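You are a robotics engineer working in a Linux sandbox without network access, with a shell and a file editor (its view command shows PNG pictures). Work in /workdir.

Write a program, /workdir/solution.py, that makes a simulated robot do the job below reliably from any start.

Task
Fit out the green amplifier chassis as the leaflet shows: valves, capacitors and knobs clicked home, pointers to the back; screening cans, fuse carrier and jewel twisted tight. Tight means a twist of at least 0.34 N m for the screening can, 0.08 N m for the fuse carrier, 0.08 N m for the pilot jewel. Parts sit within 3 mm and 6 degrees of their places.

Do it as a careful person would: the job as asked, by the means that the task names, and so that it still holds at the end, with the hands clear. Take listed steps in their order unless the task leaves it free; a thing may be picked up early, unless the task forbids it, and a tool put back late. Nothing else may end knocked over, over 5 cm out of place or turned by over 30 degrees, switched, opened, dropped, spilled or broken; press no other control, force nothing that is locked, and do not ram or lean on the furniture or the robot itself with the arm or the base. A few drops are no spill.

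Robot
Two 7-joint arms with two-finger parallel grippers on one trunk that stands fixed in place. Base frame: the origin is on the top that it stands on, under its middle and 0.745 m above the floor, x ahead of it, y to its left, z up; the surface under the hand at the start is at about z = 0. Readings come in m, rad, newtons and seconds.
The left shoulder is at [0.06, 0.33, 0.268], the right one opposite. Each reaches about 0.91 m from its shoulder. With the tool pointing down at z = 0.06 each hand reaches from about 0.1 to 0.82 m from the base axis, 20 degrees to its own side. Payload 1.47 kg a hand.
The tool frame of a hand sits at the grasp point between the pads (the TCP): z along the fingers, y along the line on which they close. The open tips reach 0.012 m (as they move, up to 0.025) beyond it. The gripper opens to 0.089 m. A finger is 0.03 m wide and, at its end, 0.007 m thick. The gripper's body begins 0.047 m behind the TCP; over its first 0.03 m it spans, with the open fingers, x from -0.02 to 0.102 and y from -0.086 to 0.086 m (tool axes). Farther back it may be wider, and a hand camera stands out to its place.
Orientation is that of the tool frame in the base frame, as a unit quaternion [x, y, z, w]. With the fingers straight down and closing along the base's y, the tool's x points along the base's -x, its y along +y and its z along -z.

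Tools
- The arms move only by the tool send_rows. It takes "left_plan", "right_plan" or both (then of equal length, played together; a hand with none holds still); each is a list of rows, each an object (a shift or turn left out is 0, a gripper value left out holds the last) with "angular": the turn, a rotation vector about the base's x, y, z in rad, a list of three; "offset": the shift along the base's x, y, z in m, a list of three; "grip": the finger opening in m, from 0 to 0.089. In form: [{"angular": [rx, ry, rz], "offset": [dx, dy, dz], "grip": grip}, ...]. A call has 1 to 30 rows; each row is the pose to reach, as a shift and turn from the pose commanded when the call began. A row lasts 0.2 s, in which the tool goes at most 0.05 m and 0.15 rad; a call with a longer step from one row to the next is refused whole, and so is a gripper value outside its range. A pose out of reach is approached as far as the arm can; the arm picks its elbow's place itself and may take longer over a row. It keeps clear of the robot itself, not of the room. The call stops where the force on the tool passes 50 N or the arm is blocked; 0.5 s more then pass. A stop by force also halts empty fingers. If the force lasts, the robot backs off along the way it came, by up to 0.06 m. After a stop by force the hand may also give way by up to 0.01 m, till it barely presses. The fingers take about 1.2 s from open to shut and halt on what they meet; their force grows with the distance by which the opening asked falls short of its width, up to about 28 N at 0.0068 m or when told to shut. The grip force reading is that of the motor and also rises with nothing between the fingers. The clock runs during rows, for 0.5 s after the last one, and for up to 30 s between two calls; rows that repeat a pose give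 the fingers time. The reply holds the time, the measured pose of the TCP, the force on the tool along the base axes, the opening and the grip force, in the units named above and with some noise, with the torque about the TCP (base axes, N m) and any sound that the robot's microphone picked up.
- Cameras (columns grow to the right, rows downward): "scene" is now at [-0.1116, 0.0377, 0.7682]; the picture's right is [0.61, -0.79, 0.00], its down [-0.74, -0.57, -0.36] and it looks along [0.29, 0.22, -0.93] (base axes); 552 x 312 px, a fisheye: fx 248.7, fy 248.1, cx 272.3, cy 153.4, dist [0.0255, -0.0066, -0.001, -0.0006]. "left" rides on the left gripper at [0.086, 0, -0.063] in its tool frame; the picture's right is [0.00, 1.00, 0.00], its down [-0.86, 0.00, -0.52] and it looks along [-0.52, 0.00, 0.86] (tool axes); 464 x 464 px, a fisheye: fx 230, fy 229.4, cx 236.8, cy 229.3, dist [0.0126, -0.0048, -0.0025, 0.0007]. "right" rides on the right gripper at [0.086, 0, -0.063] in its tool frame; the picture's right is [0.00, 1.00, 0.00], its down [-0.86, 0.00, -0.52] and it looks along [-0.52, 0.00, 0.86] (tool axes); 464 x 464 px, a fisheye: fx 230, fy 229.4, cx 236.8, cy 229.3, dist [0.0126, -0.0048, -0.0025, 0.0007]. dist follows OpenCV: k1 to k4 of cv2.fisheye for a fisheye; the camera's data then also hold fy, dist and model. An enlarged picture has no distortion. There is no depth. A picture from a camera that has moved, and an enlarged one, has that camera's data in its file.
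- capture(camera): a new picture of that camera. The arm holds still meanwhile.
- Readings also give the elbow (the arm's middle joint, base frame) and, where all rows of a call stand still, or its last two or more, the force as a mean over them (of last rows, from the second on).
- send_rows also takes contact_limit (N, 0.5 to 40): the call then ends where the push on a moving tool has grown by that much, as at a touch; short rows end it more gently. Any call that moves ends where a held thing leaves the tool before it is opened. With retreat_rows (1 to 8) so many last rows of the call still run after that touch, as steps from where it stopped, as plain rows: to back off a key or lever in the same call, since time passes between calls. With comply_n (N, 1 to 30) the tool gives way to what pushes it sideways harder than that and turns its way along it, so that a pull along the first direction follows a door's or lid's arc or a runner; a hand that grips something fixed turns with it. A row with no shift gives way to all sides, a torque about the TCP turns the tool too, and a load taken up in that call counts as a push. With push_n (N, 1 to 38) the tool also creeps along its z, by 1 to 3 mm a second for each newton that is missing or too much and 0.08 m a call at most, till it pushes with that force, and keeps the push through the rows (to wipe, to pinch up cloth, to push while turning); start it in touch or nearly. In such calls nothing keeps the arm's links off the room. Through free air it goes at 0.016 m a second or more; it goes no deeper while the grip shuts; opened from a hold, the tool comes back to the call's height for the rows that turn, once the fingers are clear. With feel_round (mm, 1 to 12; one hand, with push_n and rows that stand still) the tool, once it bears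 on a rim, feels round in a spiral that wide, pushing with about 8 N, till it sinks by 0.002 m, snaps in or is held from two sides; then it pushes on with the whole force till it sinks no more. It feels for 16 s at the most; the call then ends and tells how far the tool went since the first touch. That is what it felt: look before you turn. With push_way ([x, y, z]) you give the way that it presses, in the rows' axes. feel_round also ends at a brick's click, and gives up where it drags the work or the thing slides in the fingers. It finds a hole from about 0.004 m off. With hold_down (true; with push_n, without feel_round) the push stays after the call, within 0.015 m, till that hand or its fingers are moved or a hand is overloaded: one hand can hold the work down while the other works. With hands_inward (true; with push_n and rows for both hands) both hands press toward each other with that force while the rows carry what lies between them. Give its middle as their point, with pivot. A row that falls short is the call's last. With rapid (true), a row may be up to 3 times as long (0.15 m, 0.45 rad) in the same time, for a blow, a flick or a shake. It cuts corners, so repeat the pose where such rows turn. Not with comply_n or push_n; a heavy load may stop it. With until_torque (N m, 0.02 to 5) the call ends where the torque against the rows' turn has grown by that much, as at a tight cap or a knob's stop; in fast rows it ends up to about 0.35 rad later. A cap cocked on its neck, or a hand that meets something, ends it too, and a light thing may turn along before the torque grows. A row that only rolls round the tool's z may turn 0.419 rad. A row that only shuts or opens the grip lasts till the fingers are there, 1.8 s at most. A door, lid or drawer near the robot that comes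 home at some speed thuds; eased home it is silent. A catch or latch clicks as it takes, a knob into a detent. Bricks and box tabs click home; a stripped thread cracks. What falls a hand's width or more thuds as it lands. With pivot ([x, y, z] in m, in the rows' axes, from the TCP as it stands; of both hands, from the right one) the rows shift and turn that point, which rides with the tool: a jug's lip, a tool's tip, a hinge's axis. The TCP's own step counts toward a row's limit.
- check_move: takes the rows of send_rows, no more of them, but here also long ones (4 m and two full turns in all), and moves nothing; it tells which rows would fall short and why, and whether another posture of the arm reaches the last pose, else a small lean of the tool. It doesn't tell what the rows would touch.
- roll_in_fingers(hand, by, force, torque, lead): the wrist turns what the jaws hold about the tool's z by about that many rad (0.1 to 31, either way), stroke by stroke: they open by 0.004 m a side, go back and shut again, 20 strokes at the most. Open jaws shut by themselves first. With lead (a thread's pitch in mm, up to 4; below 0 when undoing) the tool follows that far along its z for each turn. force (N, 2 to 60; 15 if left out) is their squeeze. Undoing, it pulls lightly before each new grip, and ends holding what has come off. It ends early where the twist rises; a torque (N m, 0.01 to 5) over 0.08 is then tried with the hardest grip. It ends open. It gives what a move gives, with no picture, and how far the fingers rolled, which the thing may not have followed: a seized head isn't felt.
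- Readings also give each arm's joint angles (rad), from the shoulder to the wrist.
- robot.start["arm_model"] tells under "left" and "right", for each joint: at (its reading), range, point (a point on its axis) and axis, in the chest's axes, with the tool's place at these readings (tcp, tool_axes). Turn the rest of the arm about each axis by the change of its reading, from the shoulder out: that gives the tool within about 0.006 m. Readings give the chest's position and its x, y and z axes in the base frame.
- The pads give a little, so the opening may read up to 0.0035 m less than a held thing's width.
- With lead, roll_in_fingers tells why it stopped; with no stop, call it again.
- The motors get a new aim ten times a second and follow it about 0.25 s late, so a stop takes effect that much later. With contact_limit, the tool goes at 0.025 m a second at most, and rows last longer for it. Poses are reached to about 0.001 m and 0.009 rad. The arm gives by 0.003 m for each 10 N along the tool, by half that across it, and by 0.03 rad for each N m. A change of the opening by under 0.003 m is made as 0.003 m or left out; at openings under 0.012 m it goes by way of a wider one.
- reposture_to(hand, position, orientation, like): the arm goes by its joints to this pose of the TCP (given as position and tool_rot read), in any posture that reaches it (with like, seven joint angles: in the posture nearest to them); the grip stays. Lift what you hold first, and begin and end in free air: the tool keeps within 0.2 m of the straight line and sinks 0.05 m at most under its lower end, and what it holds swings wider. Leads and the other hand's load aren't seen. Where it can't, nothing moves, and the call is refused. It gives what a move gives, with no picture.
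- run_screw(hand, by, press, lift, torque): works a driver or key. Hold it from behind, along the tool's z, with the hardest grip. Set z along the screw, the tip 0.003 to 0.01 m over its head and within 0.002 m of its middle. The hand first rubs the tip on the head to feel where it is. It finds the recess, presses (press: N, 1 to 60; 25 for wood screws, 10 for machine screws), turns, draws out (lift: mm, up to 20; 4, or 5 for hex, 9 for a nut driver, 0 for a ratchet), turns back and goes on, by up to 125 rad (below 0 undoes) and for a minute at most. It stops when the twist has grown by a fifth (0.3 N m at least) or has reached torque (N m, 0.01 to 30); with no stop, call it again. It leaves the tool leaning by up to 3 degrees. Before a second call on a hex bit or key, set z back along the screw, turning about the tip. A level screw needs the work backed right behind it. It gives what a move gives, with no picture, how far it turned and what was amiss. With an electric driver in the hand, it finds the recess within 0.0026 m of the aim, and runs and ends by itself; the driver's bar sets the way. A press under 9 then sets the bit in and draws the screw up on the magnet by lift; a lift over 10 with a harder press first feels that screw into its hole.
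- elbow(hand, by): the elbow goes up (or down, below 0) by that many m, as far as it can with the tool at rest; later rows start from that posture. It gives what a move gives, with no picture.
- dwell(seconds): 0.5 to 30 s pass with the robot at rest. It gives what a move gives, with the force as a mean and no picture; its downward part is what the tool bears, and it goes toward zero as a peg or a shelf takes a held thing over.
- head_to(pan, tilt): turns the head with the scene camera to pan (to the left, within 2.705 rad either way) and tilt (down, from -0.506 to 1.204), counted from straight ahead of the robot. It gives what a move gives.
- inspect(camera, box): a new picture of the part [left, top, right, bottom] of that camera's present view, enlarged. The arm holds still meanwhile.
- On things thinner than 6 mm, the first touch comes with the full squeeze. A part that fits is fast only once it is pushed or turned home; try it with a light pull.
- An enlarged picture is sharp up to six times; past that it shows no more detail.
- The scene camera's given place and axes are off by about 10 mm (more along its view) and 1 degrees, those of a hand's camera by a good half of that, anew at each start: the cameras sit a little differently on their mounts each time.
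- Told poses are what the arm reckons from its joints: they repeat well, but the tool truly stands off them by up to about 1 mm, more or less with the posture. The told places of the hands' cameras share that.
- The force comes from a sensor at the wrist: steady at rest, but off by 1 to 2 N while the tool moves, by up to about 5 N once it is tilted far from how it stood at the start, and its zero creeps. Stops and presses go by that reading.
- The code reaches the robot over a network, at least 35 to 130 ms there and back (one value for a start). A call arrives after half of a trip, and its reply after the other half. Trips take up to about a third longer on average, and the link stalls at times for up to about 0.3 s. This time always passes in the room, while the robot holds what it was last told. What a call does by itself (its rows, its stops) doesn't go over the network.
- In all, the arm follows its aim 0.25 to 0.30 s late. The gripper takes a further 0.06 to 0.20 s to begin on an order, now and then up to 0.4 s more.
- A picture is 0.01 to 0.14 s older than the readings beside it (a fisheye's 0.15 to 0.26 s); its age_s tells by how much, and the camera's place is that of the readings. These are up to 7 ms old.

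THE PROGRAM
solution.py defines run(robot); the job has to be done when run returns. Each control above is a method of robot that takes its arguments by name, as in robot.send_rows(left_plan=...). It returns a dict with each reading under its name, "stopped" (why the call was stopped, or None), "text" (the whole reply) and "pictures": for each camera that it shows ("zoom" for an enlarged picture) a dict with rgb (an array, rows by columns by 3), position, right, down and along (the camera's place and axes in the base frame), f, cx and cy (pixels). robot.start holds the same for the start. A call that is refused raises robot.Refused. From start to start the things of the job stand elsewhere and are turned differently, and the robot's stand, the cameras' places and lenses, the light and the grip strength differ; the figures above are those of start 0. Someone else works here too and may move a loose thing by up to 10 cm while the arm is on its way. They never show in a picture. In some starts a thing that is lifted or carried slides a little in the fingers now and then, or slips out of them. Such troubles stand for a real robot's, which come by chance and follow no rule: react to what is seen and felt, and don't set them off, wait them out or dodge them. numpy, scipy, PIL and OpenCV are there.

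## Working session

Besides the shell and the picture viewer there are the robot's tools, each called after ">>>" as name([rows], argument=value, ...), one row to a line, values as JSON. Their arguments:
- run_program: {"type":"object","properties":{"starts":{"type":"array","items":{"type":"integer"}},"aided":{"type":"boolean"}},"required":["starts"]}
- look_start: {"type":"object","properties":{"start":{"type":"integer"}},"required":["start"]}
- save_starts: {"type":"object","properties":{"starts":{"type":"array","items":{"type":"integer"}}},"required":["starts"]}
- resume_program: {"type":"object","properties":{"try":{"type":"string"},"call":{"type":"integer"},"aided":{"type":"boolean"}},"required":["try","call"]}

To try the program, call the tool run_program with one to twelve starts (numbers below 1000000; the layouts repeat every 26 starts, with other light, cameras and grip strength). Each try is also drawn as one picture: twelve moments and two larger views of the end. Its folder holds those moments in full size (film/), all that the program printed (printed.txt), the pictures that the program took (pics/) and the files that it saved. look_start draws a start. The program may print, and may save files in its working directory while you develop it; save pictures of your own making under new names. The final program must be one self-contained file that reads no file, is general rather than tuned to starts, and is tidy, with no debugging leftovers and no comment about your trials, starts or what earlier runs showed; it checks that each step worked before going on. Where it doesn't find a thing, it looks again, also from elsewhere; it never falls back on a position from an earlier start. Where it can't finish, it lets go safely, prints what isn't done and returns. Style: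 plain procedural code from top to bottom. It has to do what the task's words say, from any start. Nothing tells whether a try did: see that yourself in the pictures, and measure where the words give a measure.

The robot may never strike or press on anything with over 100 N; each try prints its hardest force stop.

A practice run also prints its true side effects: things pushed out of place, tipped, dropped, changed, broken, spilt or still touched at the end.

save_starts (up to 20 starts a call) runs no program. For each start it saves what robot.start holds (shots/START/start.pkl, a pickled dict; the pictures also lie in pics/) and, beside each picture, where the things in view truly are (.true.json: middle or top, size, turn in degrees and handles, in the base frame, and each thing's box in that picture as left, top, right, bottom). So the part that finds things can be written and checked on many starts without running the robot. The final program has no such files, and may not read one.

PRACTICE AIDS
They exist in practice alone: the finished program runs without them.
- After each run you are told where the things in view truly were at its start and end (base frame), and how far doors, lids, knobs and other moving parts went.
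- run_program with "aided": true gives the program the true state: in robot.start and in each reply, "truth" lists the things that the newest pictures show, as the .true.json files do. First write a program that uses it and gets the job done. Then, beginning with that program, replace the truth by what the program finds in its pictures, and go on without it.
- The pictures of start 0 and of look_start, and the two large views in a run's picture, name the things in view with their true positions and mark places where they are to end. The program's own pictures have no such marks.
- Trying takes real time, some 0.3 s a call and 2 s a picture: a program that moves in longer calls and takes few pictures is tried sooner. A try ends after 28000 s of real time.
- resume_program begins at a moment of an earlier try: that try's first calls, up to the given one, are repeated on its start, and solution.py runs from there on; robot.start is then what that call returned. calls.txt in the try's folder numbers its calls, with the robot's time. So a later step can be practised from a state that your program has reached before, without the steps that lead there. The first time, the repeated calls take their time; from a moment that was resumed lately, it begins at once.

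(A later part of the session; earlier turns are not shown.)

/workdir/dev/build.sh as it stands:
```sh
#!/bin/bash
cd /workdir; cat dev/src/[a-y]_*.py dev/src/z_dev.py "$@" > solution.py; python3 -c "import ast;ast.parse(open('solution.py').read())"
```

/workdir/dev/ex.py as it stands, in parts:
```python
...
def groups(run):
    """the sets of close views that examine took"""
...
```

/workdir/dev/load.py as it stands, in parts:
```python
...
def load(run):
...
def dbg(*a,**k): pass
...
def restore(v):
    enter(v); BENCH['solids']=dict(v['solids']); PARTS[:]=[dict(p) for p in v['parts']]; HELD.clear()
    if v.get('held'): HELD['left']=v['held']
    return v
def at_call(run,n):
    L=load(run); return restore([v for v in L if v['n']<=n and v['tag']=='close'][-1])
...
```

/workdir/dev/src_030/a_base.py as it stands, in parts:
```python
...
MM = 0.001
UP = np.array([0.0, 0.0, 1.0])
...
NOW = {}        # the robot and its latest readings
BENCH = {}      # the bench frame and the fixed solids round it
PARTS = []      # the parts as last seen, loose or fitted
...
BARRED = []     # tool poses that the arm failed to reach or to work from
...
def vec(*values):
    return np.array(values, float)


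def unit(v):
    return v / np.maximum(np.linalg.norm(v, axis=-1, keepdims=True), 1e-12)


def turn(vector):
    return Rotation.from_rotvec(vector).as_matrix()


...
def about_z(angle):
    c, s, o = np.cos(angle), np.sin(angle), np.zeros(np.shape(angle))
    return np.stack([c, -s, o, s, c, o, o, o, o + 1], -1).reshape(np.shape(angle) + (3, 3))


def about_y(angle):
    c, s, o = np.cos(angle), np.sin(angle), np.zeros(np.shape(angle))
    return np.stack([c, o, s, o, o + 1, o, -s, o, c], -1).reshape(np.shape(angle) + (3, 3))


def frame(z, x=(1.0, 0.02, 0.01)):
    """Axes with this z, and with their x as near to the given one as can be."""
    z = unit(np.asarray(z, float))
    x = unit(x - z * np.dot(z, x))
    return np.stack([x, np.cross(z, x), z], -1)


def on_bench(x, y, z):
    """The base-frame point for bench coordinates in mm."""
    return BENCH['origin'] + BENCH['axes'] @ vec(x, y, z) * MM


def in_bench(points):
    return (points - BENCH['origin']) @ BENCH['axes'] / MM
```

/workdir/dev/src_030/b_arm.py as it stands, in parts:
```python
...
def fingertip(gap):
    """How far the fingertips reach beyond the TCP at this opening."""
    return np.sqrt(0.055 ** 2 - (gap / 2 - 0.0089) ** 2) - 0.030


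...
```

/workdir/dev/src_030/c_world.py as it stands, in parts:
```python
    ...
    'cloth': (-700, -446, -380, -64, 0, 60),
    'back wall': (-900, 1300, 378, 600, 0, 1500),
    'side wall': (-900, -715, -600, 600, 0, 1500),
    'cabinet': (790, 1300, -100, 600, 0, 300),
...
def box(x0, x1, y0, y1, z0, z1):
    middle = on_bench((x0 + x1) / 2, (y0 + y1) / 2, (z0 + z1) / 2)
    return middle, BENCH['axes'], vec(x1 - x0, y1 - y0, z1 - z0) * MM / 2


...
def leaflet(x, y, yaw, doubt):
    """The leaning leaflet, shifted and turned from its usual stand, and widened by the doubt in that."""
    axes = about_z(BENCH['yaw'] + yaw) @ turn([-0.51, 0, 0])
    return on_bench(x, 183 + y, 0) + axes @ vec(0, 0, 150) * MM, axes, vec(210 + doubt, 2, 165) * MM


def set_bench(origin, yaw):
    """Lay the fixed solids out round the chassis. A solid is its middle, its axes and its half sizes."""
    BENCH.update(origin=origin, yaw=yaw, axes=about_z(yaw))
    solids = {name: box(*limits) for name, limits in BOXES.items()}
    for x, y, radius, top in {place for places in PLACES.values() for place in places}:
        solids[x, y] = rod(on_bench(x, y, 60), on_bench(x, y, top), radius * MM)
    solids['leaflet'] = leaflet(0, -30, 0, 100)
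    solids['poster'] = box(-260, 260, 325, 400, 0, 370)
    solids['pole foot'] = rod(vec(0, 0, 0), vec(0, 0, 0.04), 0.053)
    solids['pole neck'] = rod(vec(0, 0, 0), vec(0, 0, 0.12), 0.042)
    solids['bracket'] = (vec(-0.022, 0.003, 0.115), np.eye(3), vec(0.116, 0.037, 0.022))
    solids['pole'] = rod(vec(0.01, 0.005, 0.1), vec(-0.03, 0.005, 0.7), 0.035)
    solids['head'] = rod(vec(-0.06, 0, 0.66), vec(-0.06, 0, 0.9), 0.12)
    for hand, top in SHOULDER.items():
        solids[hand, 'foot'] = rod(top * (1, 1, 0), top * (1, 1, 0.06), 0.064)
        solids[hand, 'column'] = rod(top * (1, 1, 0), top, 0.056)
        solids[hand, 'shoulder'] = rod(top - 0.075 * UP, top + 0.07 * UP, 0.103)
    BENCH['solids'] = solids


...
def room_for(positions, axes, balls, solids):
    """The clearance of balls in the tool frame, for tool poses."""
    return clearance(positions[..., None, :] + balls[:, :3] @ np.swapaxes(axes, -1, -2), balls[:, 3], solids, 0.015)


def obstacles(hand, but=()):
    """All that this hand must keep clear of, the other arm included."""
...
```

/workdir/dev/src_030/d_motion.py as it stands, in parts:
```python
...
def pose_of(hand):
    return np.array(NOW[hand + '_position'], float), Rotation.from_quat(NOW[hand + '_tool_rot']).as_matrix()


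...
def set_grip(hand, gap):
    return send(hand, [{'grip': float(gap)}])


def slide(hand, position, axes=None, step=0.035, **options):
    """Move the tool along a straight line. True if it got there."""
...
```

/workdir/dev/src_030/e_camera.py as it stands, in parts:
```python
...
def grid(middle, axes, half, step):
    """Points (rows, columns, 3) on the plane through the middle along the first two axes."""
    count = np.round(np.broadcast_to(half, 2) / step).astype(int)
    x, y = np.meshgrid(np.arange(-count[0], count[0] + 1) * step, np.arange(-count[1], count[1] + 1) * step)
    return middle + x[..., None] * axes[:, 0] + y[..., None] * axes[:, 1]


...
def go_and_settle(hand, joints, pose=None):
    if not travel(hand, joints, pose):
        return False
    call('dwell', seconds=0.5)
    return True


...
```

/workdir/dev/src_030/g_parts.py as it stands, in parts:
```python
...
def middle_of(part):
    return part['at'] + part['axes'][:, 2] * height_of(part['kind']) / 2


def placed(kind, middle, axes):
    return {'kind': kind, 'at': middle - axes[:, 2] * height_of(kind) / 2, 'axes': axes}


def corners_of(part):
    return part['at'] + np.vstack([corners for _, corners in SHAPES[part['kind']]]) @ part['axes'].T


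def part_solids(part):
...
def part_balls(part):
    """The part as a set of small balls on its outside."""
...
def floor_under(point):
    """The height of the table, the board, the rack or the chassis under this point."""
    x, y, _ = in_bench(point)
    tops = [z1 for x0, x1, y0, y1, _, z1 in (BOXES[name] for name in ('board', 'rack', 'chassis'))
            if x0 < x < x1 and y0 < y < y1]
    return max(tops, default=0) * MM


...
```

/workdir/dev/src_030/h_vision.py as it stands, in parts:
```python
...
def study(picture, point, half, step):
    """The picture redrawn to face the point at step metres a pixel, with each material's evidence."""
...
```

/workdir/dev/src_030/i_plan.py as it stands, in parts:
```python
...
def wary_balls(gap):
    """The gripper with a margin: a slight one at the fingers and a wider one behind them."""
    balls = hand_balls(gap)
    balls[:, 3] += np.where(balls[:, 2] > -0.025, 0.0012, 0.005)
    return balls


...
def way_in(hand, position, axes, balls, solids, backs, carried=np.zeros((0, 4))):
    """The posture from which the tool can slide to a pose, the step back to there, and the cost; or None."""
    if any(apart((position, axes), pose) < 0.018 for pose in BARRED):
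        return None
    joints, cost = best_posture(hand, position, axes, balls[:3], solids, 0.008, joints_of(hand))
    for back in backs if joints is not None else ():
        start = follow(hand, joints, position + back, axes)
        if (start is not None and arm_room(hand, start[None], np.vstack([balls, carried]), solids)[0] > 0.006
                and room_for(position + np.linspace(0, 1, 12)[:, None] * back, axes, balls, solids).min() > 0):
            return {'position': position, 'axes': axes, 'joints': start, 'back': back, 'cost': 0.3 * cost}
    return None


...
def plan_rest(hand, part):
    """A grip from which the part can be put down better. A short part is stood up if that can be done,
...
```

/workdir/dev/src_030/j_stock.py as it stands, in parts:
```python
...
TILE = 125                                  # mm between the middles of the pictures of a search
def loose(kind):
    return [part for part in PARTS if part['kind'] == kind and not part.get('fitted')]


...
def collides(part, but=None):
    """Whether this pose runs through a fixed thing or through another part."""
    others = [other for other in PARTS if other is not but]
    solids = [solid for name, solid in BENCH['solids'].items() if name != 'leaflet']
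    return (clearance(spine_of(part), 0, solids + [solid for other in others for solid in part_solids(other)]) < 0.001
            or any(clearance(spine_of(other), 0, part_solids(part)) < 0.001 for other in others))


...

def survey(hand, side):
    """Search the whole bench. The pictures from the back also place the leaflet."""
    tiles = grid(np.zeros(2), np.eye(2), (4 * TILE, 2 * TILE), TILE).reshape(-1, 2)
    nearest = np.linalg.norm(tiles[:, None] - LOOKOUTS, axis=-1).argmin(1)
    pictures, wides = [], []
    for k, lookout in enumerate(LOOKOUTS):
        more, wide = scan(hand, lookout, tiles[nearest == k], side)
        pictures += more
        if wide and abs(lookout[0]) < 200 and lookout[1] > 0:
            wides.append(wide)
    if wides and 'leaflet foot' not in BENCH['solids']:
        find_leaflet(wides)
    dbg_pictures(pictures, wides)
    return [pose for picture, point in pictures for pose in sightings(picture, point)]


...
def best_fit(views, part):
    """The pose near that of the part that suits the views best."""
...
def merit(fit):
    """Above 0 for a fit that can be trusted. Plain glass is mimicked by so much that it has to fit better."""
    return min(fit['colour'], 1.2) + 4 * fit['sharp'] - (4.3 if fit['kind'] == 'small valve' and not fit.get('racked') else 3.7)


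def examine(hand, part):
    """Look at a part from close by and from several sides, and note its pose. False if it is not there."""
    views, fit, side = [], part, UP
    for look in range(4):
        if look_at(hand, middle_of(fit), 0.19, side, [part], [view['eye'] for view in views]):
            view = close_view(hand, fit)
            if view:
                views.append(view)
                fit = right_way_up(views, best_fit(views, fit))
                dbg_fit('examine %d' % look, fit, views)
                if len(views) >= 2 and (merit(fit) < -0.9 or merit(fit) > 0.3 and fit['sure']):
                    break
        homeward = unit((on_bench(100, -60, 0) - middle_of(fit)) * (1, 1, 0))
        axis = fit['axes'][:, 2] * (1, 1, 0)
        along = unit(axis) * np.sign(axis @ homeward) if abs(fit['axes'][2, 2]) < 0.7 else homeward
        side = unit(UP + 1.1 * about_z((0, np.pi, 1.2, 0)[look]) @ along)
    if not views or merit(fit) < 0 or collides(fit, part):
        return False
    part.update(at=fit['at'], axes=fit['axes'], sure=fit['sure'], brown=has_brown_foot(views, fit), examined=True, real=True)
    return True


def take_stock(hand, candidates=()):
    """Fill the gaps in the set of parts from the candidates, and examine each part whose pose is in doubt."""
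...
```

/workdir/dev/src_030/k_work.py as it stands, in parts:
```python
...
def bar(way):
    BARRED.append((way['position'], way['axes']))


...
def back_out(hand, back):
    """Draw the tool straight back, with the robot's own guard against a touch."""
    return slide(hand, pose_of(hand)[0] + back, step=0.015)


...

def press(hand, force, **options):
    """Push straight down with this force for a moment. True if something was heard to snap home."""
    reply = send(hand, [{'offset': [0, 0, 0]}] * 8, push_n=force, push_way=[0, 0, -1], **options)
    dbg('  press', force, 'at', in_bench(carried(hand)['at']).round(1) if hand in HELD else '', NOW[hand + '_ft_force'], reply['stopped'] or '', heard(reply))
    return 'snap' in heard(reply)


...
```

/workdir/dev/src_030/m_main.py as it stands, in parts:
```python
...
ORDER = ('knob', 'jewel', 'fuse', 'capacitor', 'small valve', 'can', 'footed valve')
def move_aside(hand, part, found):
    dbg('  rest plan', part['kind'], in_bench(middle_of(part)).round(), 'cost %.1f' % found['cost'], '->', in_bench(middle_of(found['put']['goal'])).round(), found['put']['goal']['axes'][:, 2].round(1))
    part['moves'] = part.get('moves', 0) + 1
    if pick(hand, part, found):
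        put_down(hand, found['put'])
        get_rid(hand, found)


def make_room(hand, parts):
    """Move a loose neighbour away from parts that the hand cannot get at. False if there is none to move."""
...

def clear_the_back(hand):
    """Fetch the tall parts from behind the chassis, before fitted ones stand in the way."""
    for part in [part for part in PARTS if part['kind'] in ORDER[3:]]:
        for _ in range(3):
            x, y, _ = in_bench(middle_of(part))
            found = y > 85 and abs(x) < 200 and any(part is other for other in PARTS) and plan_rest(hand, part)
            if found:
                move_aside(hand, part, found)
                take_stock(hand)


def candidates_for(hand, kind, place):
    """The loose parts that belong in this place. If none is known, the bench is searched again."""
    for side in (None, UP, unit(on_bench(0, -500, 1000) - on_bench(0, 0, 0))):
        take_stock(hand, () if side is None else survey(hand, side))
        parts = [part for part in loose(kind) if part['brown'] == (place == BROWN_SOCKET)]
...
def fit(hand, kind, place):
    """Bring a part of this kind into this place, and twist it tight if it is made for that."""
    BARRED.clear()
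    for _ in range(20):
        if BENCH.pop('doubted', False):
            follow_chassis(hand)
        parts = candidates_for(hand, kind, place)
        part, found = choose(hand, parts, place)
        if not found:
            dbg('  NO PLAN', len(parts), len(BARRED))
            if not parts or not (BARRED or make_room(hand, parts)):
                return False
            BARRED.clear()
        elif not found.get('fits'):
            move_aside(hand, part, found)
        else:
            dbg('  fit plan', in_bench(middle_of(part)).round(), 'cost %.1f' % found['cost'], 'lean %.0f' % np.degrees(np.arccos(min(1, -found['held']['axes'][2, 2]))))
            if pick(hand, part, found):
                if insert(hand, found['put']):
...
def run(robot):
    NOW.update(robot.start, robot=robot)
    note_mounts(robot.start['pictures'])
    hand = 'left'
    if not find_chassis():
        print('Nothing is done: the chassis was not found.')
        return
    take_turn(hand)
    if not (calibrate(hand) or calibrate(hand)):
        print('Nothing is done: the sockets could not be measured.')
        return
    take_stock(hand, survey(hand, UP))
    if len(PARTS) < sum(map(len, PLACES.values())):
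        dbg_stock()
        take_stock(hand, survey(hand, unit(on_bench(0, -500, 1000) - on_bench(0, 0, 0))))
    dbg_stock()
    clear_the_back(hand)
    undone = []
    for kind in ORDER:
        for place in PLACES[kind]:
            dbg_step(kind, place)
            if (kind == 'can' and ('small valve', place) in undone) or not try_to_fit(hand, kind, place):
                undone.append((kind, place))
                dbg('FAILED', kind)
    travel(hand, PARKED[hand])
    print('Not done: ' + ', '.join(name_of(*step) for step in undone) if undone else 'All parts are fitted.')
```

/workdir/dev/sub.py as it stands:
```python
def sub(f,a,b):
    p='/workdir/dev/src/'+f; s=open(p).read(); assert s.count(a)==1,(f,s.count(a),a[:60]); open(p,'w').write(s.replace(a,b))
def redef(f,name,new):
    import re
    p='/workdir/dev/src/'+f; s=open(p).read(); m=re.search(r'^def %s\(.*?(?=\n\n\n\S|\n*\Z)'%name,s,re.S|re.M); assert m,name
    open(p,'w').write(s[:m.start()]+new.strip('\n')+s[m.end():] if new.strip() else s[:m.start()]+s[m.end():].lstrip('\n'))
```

```bash
cd /workdir; python3 - <<'E'
exec(open('/workdir/dev/sub.py').read())
sub('c_world.py',"""    'back wall': (-900, 1300, 378, 600, 0, 1500),
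""","""    'back wall': (-900, 1300, 398, 600, 0, 1500),
    'posters': (-900, 1300, 378, 600, 150, 1500),
    'leaflet prop': (-260, 260, 325, 400, 0, 370),
""")
sub('c_world.py',"""    solids['poster'] = box(-260, 260, 325, 400, 0, 370)
""","")
sub('j_stock.py','''def survey(hand, side):
    """Search the whole bench. The pictures from the back also place the leaflet."""
    tiles = grid(np.zeros(2), np.eye(2), (4 * TILE, 2 * TILE), TILE).reshape(-1, 2)
''','''def survey(hand, side, reach=(5, 3)):
    """Search the bench, so many tiles to each side. The pictures from the back also place the leaflet."""
    tiles = grid(np.zeros(2), np.eye(2), TILE * vec(*reach), TILE).reshape(-1, 2)
''')
sub('m_main.py',"take_stock(hand, survey(hand, UP))","take_stock(hand, survey(hand, UP, (4, 2)))")
sub('j_stock.py','''def examine(hand, part):''','''def mistaken(views, fit):
    """Whether a part of another kind, with a like outline, suits the views better."""
    alike = ('can', 'small valve', 'footed valve')
    return fit['kind'] in alike and not fit.get('racked') and any(
        best_fit(views, placed(kind, middle_of(fit), fit['axes']))['score'] > fit['score']
        for kind in alike if kind != fit['kind'])


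def examine(hand, part):''')
sub('j_stock.py',"if not views or merit(fit) < 0 or collides(fit, part):","if not views or merit(fit) < 0 or collides(fit, part) or mistaken(views, fit):")
s=open('/workdir/dev/src/i_plan.py').read().rstrip('\n')+'''


def way_to_push(hand, part, push, solids):
    """The best way to set the shut fingers down behind a part so that they can push it this far, or None."""
    foot, balls, ways = vec(*middle_of(part)[:2], corners_of(part)[:, 2].min() + 0.008), wary_balls(0), []
    for tilt in ((0, 0, 0), (0.2, 0, 0), (-0.2, 0, 0), (0, 0.2, 0), (0, -0.2, 0)):
        for axes in frame(-UP, push) @ turn(tilt) @ about_z(np.arange(4) * np.pi / 2):
            starts = foot - fingertip(0) * axes[:, 2] - np.arange(0.01, 0.08, 0.002)[:, None] * unit(push)
            start = starts[np.argmax(room_for(starts, axes, balls, part_solids(part)) > 0.002)]
            room = room_for(start + np.linspace(0, 1, 12)[:, None] * push, axes, balls, solids).min()
            if room > 0 and way_in(hand, start + push, axes, balls, solids, [0.07 * UP]):
                way = way_in(hand, start, axes, balls, solids + part_solids(part), [0.07 * UP])
                if way:
                    ways.append(dict(way, push=push, cost=way['cost'] + np.linalg.norm(tilt) - 100 * min(room, 0.005)))
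    return min(ways, key=lambda way: way['cost'], default=None)


def plan_push(hand, part):
    """A short push, along its length or across, that brings a part to where it can be gripped; or None."""
    at, solids, balls = part['at'], obstacles(hand, [part]), part_balls(part)
    heading = np.arctan2(part['axes'][1, 2], part['axes'][0, 2]) if abs(part['axes'][2, 2]) < 0.9 else BENCH['yaw']
    for length in (0.05, 0.1, 0.15):
        for push in length * about_z(heading + vec(0, 2, 1, 3) * np.pi / 2)[:, :, 0]:
            room = room_for(np.linspace(0, 1, 12)[:, None] * push, np.eye(3), balls, solids)
            level = floor_under(middle_of(part) + push) == floor_under(middle_of(part))
            way = level and room.min() > min(0, room[0]) - 0.003 and way_to_push(hand, part, push, solids)
            if way:
                part['at'] = at + push
                helps, part['at'] = plan_rest(hand, part), at
                if helps:
                    return way
    return None


'''
open('/workdir/dev/src/i_plan.py','w').write(s)
sub('k_work.py','''def press(hand, force''','''def shove(hand, part):
    """Push a part out of a tight spot with the shut fingers. False if there is no way to do that."""
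    way = plan_push(hand, part)
    if not way:
        return False
    position, axes, back, push = way['position'], way['axes'], way['back'], way['push']
    dbg('  push plan', part['kind'], in_bench(middle_of(part)).round(), (push @ BENCH['axes'] / MM).round(), (BENCH['axes'].T @ axes).T.round(1).tolist())
    set_grip(hand, 0)
    bar(way)
    if go_and_settle(hand, way['joints'], (position + back, axes)):
        if slide(hand, position, axes, step=0.02, contact_limit=6):
            slide(hand, position + push + 0.004 * unit(push), axes, step=0.01, contact_limit=6)
            dbg('  pushed', ((pose_of(hand)[0] - position) @ BENCH['axes'] / MM).round(), NOW[hand + '_ft_force'])
            part['at'] = part['at'] + (pose_of(hand)[0] - position - 0.004 * unit(push)) * (1, 1, 0)
            back_out(hand, -0.004 * unit(push))
        back_out(hand, back)
    part['examined'] = False
    return True


def press(hand, force''')
redef('m_main.py','clear_the_back','''def clear_the_back(hand):
    """Fetch the tall parts from behind the chassis, before fitted ones stand in the way."""
    for _ in range(10):
        behind = [part for part in PARTS if part['kind'] in ORDER[3:] and part.get('fetched', 0) < 4
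                  and in_bench(middle_of(part))[1] > 85 and abs(in_bench(middle_of(part))[0]) < 200]
        if not behind:
            break
        part = min(behind, key=lambda part: part.get('fetched', 0))
        part['fetched'], found = part.get('fetched', 0) + 1, plan_rest(hand, part)
        if found:
            move_aside(hand, part, found)
        else:
            shove(hand, part)
        take_stock(hand)
''')
sub('m_main.py',"if not parts or not (BARRED or make_room(hand, parts)):","if not parts or not (BARRED or make_room(hand, parts) or any(shove(hand, part) for part in parts)):")
E
sed -n 40,71p dev/src/a_base.py; grep -n "poster" dev/*.py dev/src/*.py | cut -c1-120 | head
cat > dev/t49.py <<'E'
exec(open('/workdir/dev/load.py').read())
v=at_call('030_start49',218); hand='left'
def renew():
    kept={k:BENCH['solids'][k] for k in ('leaflet','leaflet foot')}; set_bench(BENCH['origin'],BENCH['yaw']); BENCH['solids'].update(kept)
renew()
part=[p for p in PARTS if in_bench(middle_of(p))[1]>85 and abs(in_bench(middle_of(p))[0])<200][0]
t=time.time(); w=plan_push(hand,part); print('%.0fs'%(time.time()-t), w and ((w['push']@BENCH['axes']).round(3),in_bench(w['position']).round(),(BENCH['axes'].T@w['axes']).T.round(2).tolist(),w['cost']))
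at=part['at']
for d in (0.03,0.04,0.05,0.06):
  for yaw in (0,0.15,-0.15):
    q=dict(part); part.update(placed('can',middle_of(part)+d*unit(w['push'])-abs(yaw)*0.035*BENCH['axes'][:,1],about_z(yaw)@part['axes'])); f=plan_rest(hand,part); part.update(q)
    print(d,yaw,f and (round(f['cost'],1),round(f['width'],3),round(f['gap'],3),in_bench(f['position']).round(),(BENCH['axes'].T@f['axes']).T.round(2).tolist()))
v=at_call('030_start29',634); renew()
part=loose('can')[0]
for x,y,h in ((351,382,0.1),(351,385,0),(-400,385,0),(450,385,0),(280,385,0),(-300,385,0),(-550,385,0)):
    part.update(placed('can',on_bench(x,y,14.6),about_z(BENCH['yaw']+h)@about_y(np.pi/2))); t=time.time(); f=plan_rest(hand,part)
    print(x,y,collides(part,part),'%.0fs'%(time.time()-t),f and (round(f['cost'],1),round(f['width'],3),round(f['gap'],3),in_bench(f['position']).round(),(BENCH['axes'].T@f['axes']).T.round(2).tolist()), not f and bool(plan_push(hand,part)))
E
OMP_NUM_THREADS=1 python3 dev/t49.py | cut -c1-200
```

```text
def turn_between(start, end):
    return Rotation.from_matrix(end @ start.T).as_rotvec()


def about_z(angle):
    c, s, o = np.cos(angle), np.sin(angle), np.zeros(np.shape(angle))
    return np.stack([c, -s, o, s, c, o, o, o, o + 1], -1).reshape(np.shape(angle) + (3, 3))


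def about_y(angle):
    c, s, o = np.cos(angle), np.sin(angle), np.zeros(np.shape(angle))
    return np.stack([c, o, s, o, o + 1, o, -s, o, c], -1).reshape(np.shape(angle) + (3, 3))


def frame(z, x=(1.0, 0.02, 0.01)):
    """Axes with this z, and with their x as near to the given one as can be."""
    z = unit(np.asarray(z, float))
    x = unit(x - z * np.dot(z, x))
    return np.stack([x, np.cross(z, x), z], -1)


def on_bench(x, y, z):
    """The base-frame point for bench coordinates in mm."""
    return BENCH['origin'] + BENCH['axes'] @ vec(x, y, z) * MM


def in_bench(points):
    return (points - BENCH['origin']) @ BENCH['axes'] / MM


dev/src/c_world.py:14:    'posters': (-900, 1300, 378, 600, 150, 1500),
11s (array([-0.1  , -0.001,  0.   ]), array([ -7., 150.,  32.]), [[1.0, 0.01, 0.0], [0.01, -1.0, 0.0], [0.0, 0.0, -1.0]], np.float64(-0.23892249001555232))
0.03 0 None
0.03 0.15 None
0.03 -0.15 None
0.04 0 None
0.04 0.15 None
0.04 -0.15 None
0.05 0 None
0.05 0.15 None
0.05 -0.15 None
0.06 0 None
0.06 0.15 None
0.06 -0.15 None
351 382 False 1s (np.float64(4.0), np.float64(0.07), np.float64(0.086), array([352., 369.,  26.]), [[0.08, -0.79, -0.61], [-1.0, -0.1, -0.0], [-0.06, 0.61, -0.79]]) False
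351 385 False 1s (np.float64(5.7), np.float64(0.07), np.float64(0.076), array([351., 372.,  27.]), [[-0.0, 0.5, 0.87], [1.0, -0.0, 0.0], [0.0, 0.87, -0.5]]) False
-400 385 False 1s None False
450 385 False 1s (np.float64(5.1), np.float64(0.07), np.float64(0.086), array([450., 372.,  27.]), [[-0.0, 0.5, 0.87], [1.0, -0.0, 0.0], [0.0, 0.87, -0.5]]) False
280 385 True 2s None False
-300 385 False 1s None False
-550 385 False 1s None False
```

```bash
cd /workdir; cat > dev/t50.py <<'E'
exec(open('/workdir/dev/load.py').read())
v=at_call('030_start49',218); hand='left'
kept={k:BENCH['solids'][k] for k in ('leaflet','leaflet foot')}; set_bench(BENCH['origin'],BENCH['yaw']); BENCH['solids'].update(kept)
part=[p for p in PARTS if in_bench(middle_of(p))[1]>85 and abs(in_bench(middle_of(p))[0])<200][0]
for d in (0.05,0.1,0.15,-0.05,-0.1,-0.15):
    w=way_to_push(hand,part,d*BENCH['axes'][:,0],obstacles(hand,[part])); print('push',d,w and (round(w['cost'],2),(BENCH['axes'].T@w['axes']).T.round(2).tolist()))
for d in (0.03,0.05,0.07,-0.08,-0.09,-0.1,-0.12,-0.15):
  for yaw in (0,0.15):
    q=dict(part); part.update(placed('can',middle_of(part)+d*BENCH['axes'][:,0]-abs(yaw)*0.035*BENCH['axes'][:,1],about_z(yaw)@part['axes'])); f=plan_rest(hand,part); part.update(q)
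    print(d,yaw,f and (float(round(f['cost'],1)),float(round(f['width'],3)),float(round(f['gap'],3)),in_bench(f['position']).round(),(BENCH['axes'].T@f['axes']).T.round(2).tolist()),flush=True)
print([(p['kind'],in_bench(middle_of(p)).round()) for p in PARTS if in_bench(middle_of(p))[1]>60 and in_bench(middle_of(p))[0]<0])
E
OMP_NUM_THREADS=1 python3 dev/t50.py | cut -c1-200
```

```text
push 0.05 (np.float64(-0.22), [[1.0, -0.0, 0.0], [0.0, -1.0, 0.0], [0.0, 0.0, -1.0]])
push 0.1 (np.float64(-0.22), [[1.0, -0.0, 0.0], [0.0, -1.0, 0.0], [0.0, 0.0, -1.0]])
push 0.15 (np.float64(-0.22), [[1.0, -0.0, 0.0], [0.0, -1.0, 0.0], [0.0, 0.0, -1.0]])
push -0.05 (np.float64(-0.3), [[1.0, 0.0, 0.0], [0.0, -1.0, 0.0], [0.0, 0.0, -1.0]])
push -0.1 (np.float64(-0.3), [[1.0, 0.0, 0.0], [0.0, -1.0, 0.0], [0.0, 0.0, -1.0]])
push -0.15 (np.float64(-0.3), [[1.0, 0.0, 0.0], [0.0, -1.0, 0.0], [0.0, 0.0, -1.0]])
0.03 0 None
0.03 0.15 (3.5, 0.07, 0.086, array([-31., 144.,  30.]), [[0.16, -0.99, -0.0], [-0.99, -0.16, 0.0], [-0.0, 0.0, -1.0]])
0.05 0 None
0.05 0.15 (3.4, 0.07, 0.086, array([-11., 144.,  30.]), [[0.16, -0.99, -0.0], [-0.99, -0.16, 0.0], [-0.0, 0.0, -1.0]])
0.07 0 None
0.07 0.15 (3.4, 0.07, 0.086, array([  9., 144.,  30.]), [[0.16, -0.99, -0.0], [-0.99, -0.16, 0.0], [-0.0, 0.0, -1.0]])
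-0.08 0 None
-0.08 0.15 None
-0.09 0 None
-0.09 0.15 (3.1, 0.029, 0.057, array([-179.,  129.,   37.]), [[-0.56, -0.68, -0.48], [-0.62, 0.72, -0.3], [0.55, 0.13, -0.83]])
-0.1 0 (6.1, 0.029, 0.057, array([-201.,  128.,   36.]), [[0.85, 0.53, -0.0], [0.53, -0.84, 0.15], [0.08, -0.13, -0.99]])
-0.1 0.15 (3.0, 0.029, 0.067, array([-192.,  126.,   37.]), [[-0.56, -0.68, -0.48], [-0.62, 0.72, -0.3], [0.55, 0.13, -0.83]])
-0.12 0 None
-0.12 0.15 (4.9, 0.029, 0.035, array([-172.,  142.,   40.]), [[0.96, 0.12, 0.26], [0.16, -0.98, -0.15], [0.23, 0.18, -0.96]])
-0.15 0 (3.7, 0.029, 0.035, array([-245.,  145.,   36.]), [[0.92, -0.06, 0.38], [0.01, -0.98, -0.2], [0.38, 0.19, -0.91]])
-0.15 0.15 (2.3, 0.029, 0.045, array([-244.,  143.,   36.]), [[0.99, 0.16, -0.0], [0.16, -0.97, 0.2], [0.03, -0.2, -0.98]])
[('capacitor', array([-383.,  190.,   17.])), ('footed valve', array([-389.,  280.,   16.])), ('can', array([-61., 150.,  15.])), ('small valve', array([-223.,   66.,   49.]))]
```

```bash
cd /workdir; sed -i 's/best_posture(hand, position, axes, balls\[:3\], solids, 0.008/best_posture(hand, position, axes, balls[:2], solids, 0.008/' dev/src/i_plan.py; OMP_NUM_THREADS=1 python3 dev/t50.py | cut -c1-200 | tail -17 &
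cat > dev/t51.py <<'E'
exec(open('/workdir/dev/load.py').read())
import os,re
for run in sys.argv[1:]:
    L=load(run); byn={v['n']:v for v in L if v['tag']=='close'}; groups=[]
    for l in open(f'/workdir/runs/{run}/dbg.txt'):
        m=re.match(r'\s*(\d+)\s+\S+\s+examine (\d) (can|small valve|footed valve)',l)
        if m:
            if m[2]=='0' or not groups or groups[-1][0]!=m[3]: groups.append((m[3],[]))
            groups[-1][1].append(int(m[1]))
    out=[]
    for kind,ns in groups[:14]:
        views=[]; fit=None
        for n in ns:
            v=restore(byn[n]); p=v['part']; half=0.065; views.append(study(v,middle_of(p),half,half/210))
        fit=best_fit(views,p)
        if fit.get('racked') or merit(fit)<0: continue
        t=time.time(); r={k[0]:round(best_fit(views,placed(k,middle_of(fit),fit['axes']))['score']/fit['score'],2) for k in ('can','small valve','footed valve') if k!=kind}
        out.append('%s%s:%s'%(kind[0],'^' if abs(fit['axes'][2,2])>0.9 else '',','.join('%s%.2f'%kv for kv in r.items())))
    print(run,' '.join(out),'%.1fs'%(time.time()-t),flush=True)
E
OMP_NUM_THREADS=1 timeout 560 python3 dev/t51.py 030_start29 030_start28 030_start30 030_start31 030_start33 030_start45 030_start46 030_start47 030_start48 030_start50 030_start51; wait
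```

```text
030_start29 c:s0.42,f0.50 c:s0.19,f-0.12 f:c0.51,s0.27 c:s0.39,f0.17 f:c0.22,s0.24 c:s0.55,f0.61 c:s0.77,f2.02 1.1s
030_start28 c:s0.42,f0.46 c:s0.23,f0.21 c:s0.00,f-0.06 f:c0.58,s0.28 f:c0.35,s0.36 c:s0.45,f0.58 f:c0.36,s0.36 0.8s
0.03 0 (3.0, 0.07, 0.086, array([-31., 150.,  30.]), [[0.01, -1.0, -0.0], [-1.0, -0.01, 0.0], [-0.0, 0.0, -1.0]])
0.03 0.15 (2.9, 0.07, 0.086, array([-30., 138.,  30.]), [[0.16, -0.98, 0.13], [-0.99, -0.16, 0.0], [0.02, -0.13, -0.99]])
0.05 0 (2.9, 0.07, 0.086, array([-11., 150.,  30.]), [[0.01, -1.0, -0.0], [-1.0, -0.01, 0.0], [-0.0, 0.0, -1.0]])
0.05 0.15 (2.8, 0.07, 0.086, array([-10., 138.,  30.]), [[0.16, -0.98, 0.13], [-0.99, -0.16, 0.0], [0.02, -0.13, -0.99]])
0.07 0 (2.9, 0.07, 0.086, array([  9., 150.,  30.]), [[0.01, -1.0, -0.0], [-1.0, -0.01, 0.0], [-0.0, 0.0, -1.0]])
0.07 0.15 (2.8, 0.07, 0.086, array([ 10., 138.,  30.]), [[0.16, -0.98, 0.13], [-0.99, -0.16, 0.0], [0.02, -0.13, -0.99]])
-0.08 0 None
-0.08 0.15 None
-0.09 0 None
-0.09 0.15 (3.1, 0.029, 0.057, array([-179.,  129.,   37.]), [[-0.56, -0.68, -0.48], [-0.62, 0.72, -0.3], [0.55, 0.13, -0.83]])
-0.1 0 (6.1, 0.029, 0.057, array([-201.,  128.,   36.]), [[0.85, 0.53, -0.0], [0.53, -0.84, 0.15], [0.08, -0.13, -0.99]])
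-0.1 0.15 (3.0, 0.029, 0.067, array([-192.,  126.,   37.]), [[-0.56, -0.68, -0.48], [-0.62, 0.72, -0.3], [0.55, 0.13, -0.83]])
-0.12 0 None
-0.12 0.15 (4.9, 0.029, 0.035, array([-172.,  142.,   40.]), [[0.96, 0.12, 0.26], [0.16, -0.98, -0.15], [0.23, 0.18, -0.96]])
-0.15 0 (3.7, 0.029, 0.035, array([-245.,  145.,   36.]), [[0.92, -0.06, 0.38], [0.01, -0.98, -0.2], [0.38, 0.19, -0.91]])
-0.15 0.15 (2.3, 0.029, 0.045, array([-244.,  143.,   36.]), [[0.99, 0.16, -0.0], [0.16, -0.97, 0.2], [0.03, -0.2, -0.98]])
[('capacitor', array([-383.,  190.,   17.])), ('footed valve', array([-389.,  280.,   16.])), ('can', array([-61., 150.,  15.])), ('small valve', array([-223.,   66.,   49.]))]
030_start30 c:s0.84,f0.74 c:s0.16,f-0.27 c:s0.56,f0.71 f:c0.62,s0.45 f:c0.54,s0.44 f:c0.18,s0.24 c:s0.22,f0.10 c:s0.48,f0.50 c:s0.60,f0.70 c:s0.58,f0.53 f:c0.05,s0.27 0.9s
030_start31 c:s0.47,f0.58 f:c0.50,s0.43 f:c0.56,s0.41 f:c0.21,s0.42 c:s0.11,f-0.15 c:s0.44,f0.56 c:s0.13,f-0.12 f:c0.66,s0.41 f:c0.17,s0.32 1.1s
030_start33 c:s0.03,f-0.44 c:s0.14,f-0.10 f:c0.59,s0.40 f:c0.24,s0.45 c:s0.15,f-0.20 c:s0.22,f-0.00 c^:s0.49,f-0.06 c:s0.43,f0.43 0.8s
030_start45 c:s0.46,f0.51 c:s0.06,f-0.97 c:s0.28,f-0.36 f:c0.12,s0.24 f:c0.67,s0.42 f:c0.16,s0.43 0.8s
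030_start46 c:s0.47,f0.57 c:s0.51,f0.46 c:s0.23,f0.14 f:c0.53,s0.31 f:c0.49,s0.31 f:c0.28,s0.23 c:s0.17,f0.00 f:c0.49,s0.31 f:c0.13,s0.29 0.8s
030_start47 c:s0.25,f-0.08 c:s0.10,f-0.31 c:s0.42,f0.36 f:c0.49,s0.41 f:c0.48,s0.42 c:s0.28,f0.02 c:s0.51,f0.52 0.8s
030_start48 c:s0.41,f0.04 f:c0.53,s0.31 f:c0.46,s0.31 f:c0.27,s0.21 c:s0.00,f-0.44 c:s0.47,f0.65 c^:s-0.04,f-0.78 f:c0.25,s0.44 0.9s
030_start50 c:s0.38,f0.29 c:s0.21,f-0.09 c:s0.19,f-0.12 f:c0.58,s0.44 f:c0.55,s0.33 f:c0.14,s0.28 c:s0.44,f0.50 f:c0.55,s0.33 f:c0.35,s0.42 0.7s
030_start51 c:s0.48,f0.52 c:s0.15,f-0.33 f:c0.57,s0.44 f:c0.54,s0.44 f:c0.29,s0.39 c:s-0.01,f-0.30 c:s0.18,f-0.35 0.7s
```

```bash
cd /workdir; sed -i "s/fit\['axes'\]))\['score'\] > fit\['score'\]/fit['axes']))['score'] > 1.2 * fit['score']/" dev/src/j_stock.py; grep -n "1.2 \* fit" dev/src/j_stock.py; dev/build.sh; python3 -m py_compile solution.py; (OMP_NUM_THREADS=1 nohup python3 dev/mock.py 0,0 1,1 2,0 3,1 4,0 5,1 6,0 7,1 8,0 9,1 10,0 11,1 12,0 13,1 14,0 15,1 16,0 17,1 18,0 19,1 20,0 21,1 22,0 23,1 24,0 25,1 > dev/mock_a.txt 2>&1 &)
```

```text
140:        best_fit(views, placed(kind, middle_of(fit), fit['axes']))['score'] > 1.2 * fit['score']
```

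>>> run_program(starts=[49,29], aided=true)

```text
start 49: the program ran to its end; ended at 1508 s after 836 calls; force stops 0; side effects: none; picture: runs/031_start49/film.png
truly, at the start (base frame, m): brown-footed valve middle [0.929, 0.328, 0.016], turned -50.0 degrees; black-footed valve middle [0.658, 0.459, 0.06], turned -135.0 degrees; black-footed valve middle [0.505, 0.632, 0.016], turned -34.0 degrees; small glass valve middle [0.66, 0.361, 0.049], turned -135.0 degrees; screening can middle [0.605, 0.187, 0.015], turned -44.0 degrees; small glass valve middle [0.61, 0.411, 0.049], turned -135.0 degrees; screening can middle [0.234, -0.068, 0.026], turned -173.0 degrees; small glass valve middle [0.561, 0.46, 0.049], turned -135.0 degrees; screening can middle [0.191, 0.303, 0.015], turned -94.0 degrees; tall can capacitor middle [0.861, 0.387, 0.018], turned -175.0 degrees; tall can capacitor middle [0.693, 0.508, 0.03], turned 46.0 degrees; pointer knob middle [0.305, -0.041, 0.023], turned -61.0 degrees; pointer knob middle [0.172, -0.004, 0.023], turned -169.0 degrees; pointer knob middle [0.307, 0.099, 0.023], turned -25.0 degrees; pointer knob middle [0.283, 0.305, 0.023], turned 63.0 degrees; fuse carrier middle [0.118, 0.19, 0.012], turned 31.0 degrees
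truly, at the end (base frame, m): brown-footed valve middle [0.54, 0.345, 0.109], turned -60.0 degrees; black-footed valve middle [0.462, 0.267, 0.109], turned -89.0 degrees; black-footed valve middle [0.501, 0.306, 0.109], turned -132.0 degrees; small glass valve middle [0.358, 0.163, 0.098], turned -74.0 degrees; screening can middle [0.358, 0.163, 0.099], turned -92.0 degrees; screening can middle [0.423, 0.228, 0.099], turned -1.0 degrees; screening can middle [0.39, 0.195, 0.099], turned 2.0 degrees; tall can capacitor middle [0.479, 0.199, 0.098], turned -31.0 degrees; tall can capacitor middle [0.518, 0.238, 0.098], turned -67.0 degrees; pointer knob middle [0.358, 0.235, 0.076], turned -135.0 degrees; pointer knob middle [0.324, 0.201, 0.076], turned -135.0 degrees; pointer knob middle [0.391, 0.269, 0.076], turned -135.0 degrees; pointer knob middle [0.425, 0.303, 0.076], turned -135.0 degrees; fuse carrier middle [0.503, 0.385, 0.081], turned 99.0 degrees; pilot jewel middle [0.464, 0.345, 0.078], turned 83.0 degrees
All parts are fitted.

start 29: the program ran to its end; ended at 1330 s after 883 calls; force stops 0; side effects: none; picture: runs/031_start29/film.png
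truly, at the start (base frame, m): brown-footed valve middle [0.872, 0.532, 0.016], turned -142.0 degrees; black-footed valve middle [0.658, 0.459, 0.06], turned -135.0 degrees; black-footed valve middle [0.462, 0.51, 0.023], turned 97.0 degrees; small glass valve middle [0.66, 0.361, 0.049], turned -135.0 degrees; screening can middle [0.531, 0.109, 0.015], turned -76.0 degrees; small glass valve middle [0.61, 0.411, 0.049], turned -135.0 degrees; screening can middle [0.33, -0.03, 0.027], turned -69.0 degrees; small glass valve middle [0.561, 0.46, 0.049], turned -135.0 degrees; screening can middle [0.209, 0.327, 0.015], turned -21.0 degrees; tall can capacitor middle [0.818, 0.236, 0.018], turned -63.0 degrees; tall can capacitor middle [0.717, 0.587, 0.025], turned 58.0 degrees; pointer knob middle [0.214, -0.091, 0.011], turned 30.0 degrees; pointer knob middle [0.275, -0.071, 0.023], turned -135.0 degrees; pointer knob middle [0.225, 0.079, 0.023], turned -127.0 degrees; pointer knob middle [0.099, 0.178, 0.011], turned 14.0 degrees; fuse carrier middle [0.252, 0.47, 0.012], turned -72.0 degrees
truly, at the end (base frame, m): brown-footed valve middle [0.54, 0.345, 0.109], turned 87.0 degrees; black-footed valve middle [0.462, 0.267, 0.109], turned -31.0 degrees; black-footed valve middle [0.501, 0.306, 0.109], turned 133.0 degrees; screening can middle [0.423, 0.228, 0.099], turned -129.0 degrees; screening can middle [0.481, -0.27, 0.014], turned -49.0 degrees; small glass valve middle [0.358, 0.163, 0.098], turned -135.0 degrees; screening can middle [0.39, 0.195, 0.099], turned -123.0 degrees; tall can capacitor middle [0.479, 0.199, 0.098], turned 21.0 degrees; tall can capacitor middle [0.518, 0.238, 0.098], turned -85.0 degrees; pointer knob middle [0.425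, 0.303, 0.076], turned -134.0 degrees; pointer knob middle [0.323, 0.201, 0.076], turned -135.0 degrees; pointer knob middle [0.357, 0.235, 0.076], turned -135.0 degrees; pointer knob middle [0.391, 0.269, 0.076], turned -135.0 degrees; fuse carrier middle [0.504, 0.385, 0.081], turned 152.0 degrees; pilot jewel middle [0.464, 0.345, 0.078], turned -60.0 degrees
The capacitor slipped out of the fingers.
Not done: a screening can
```

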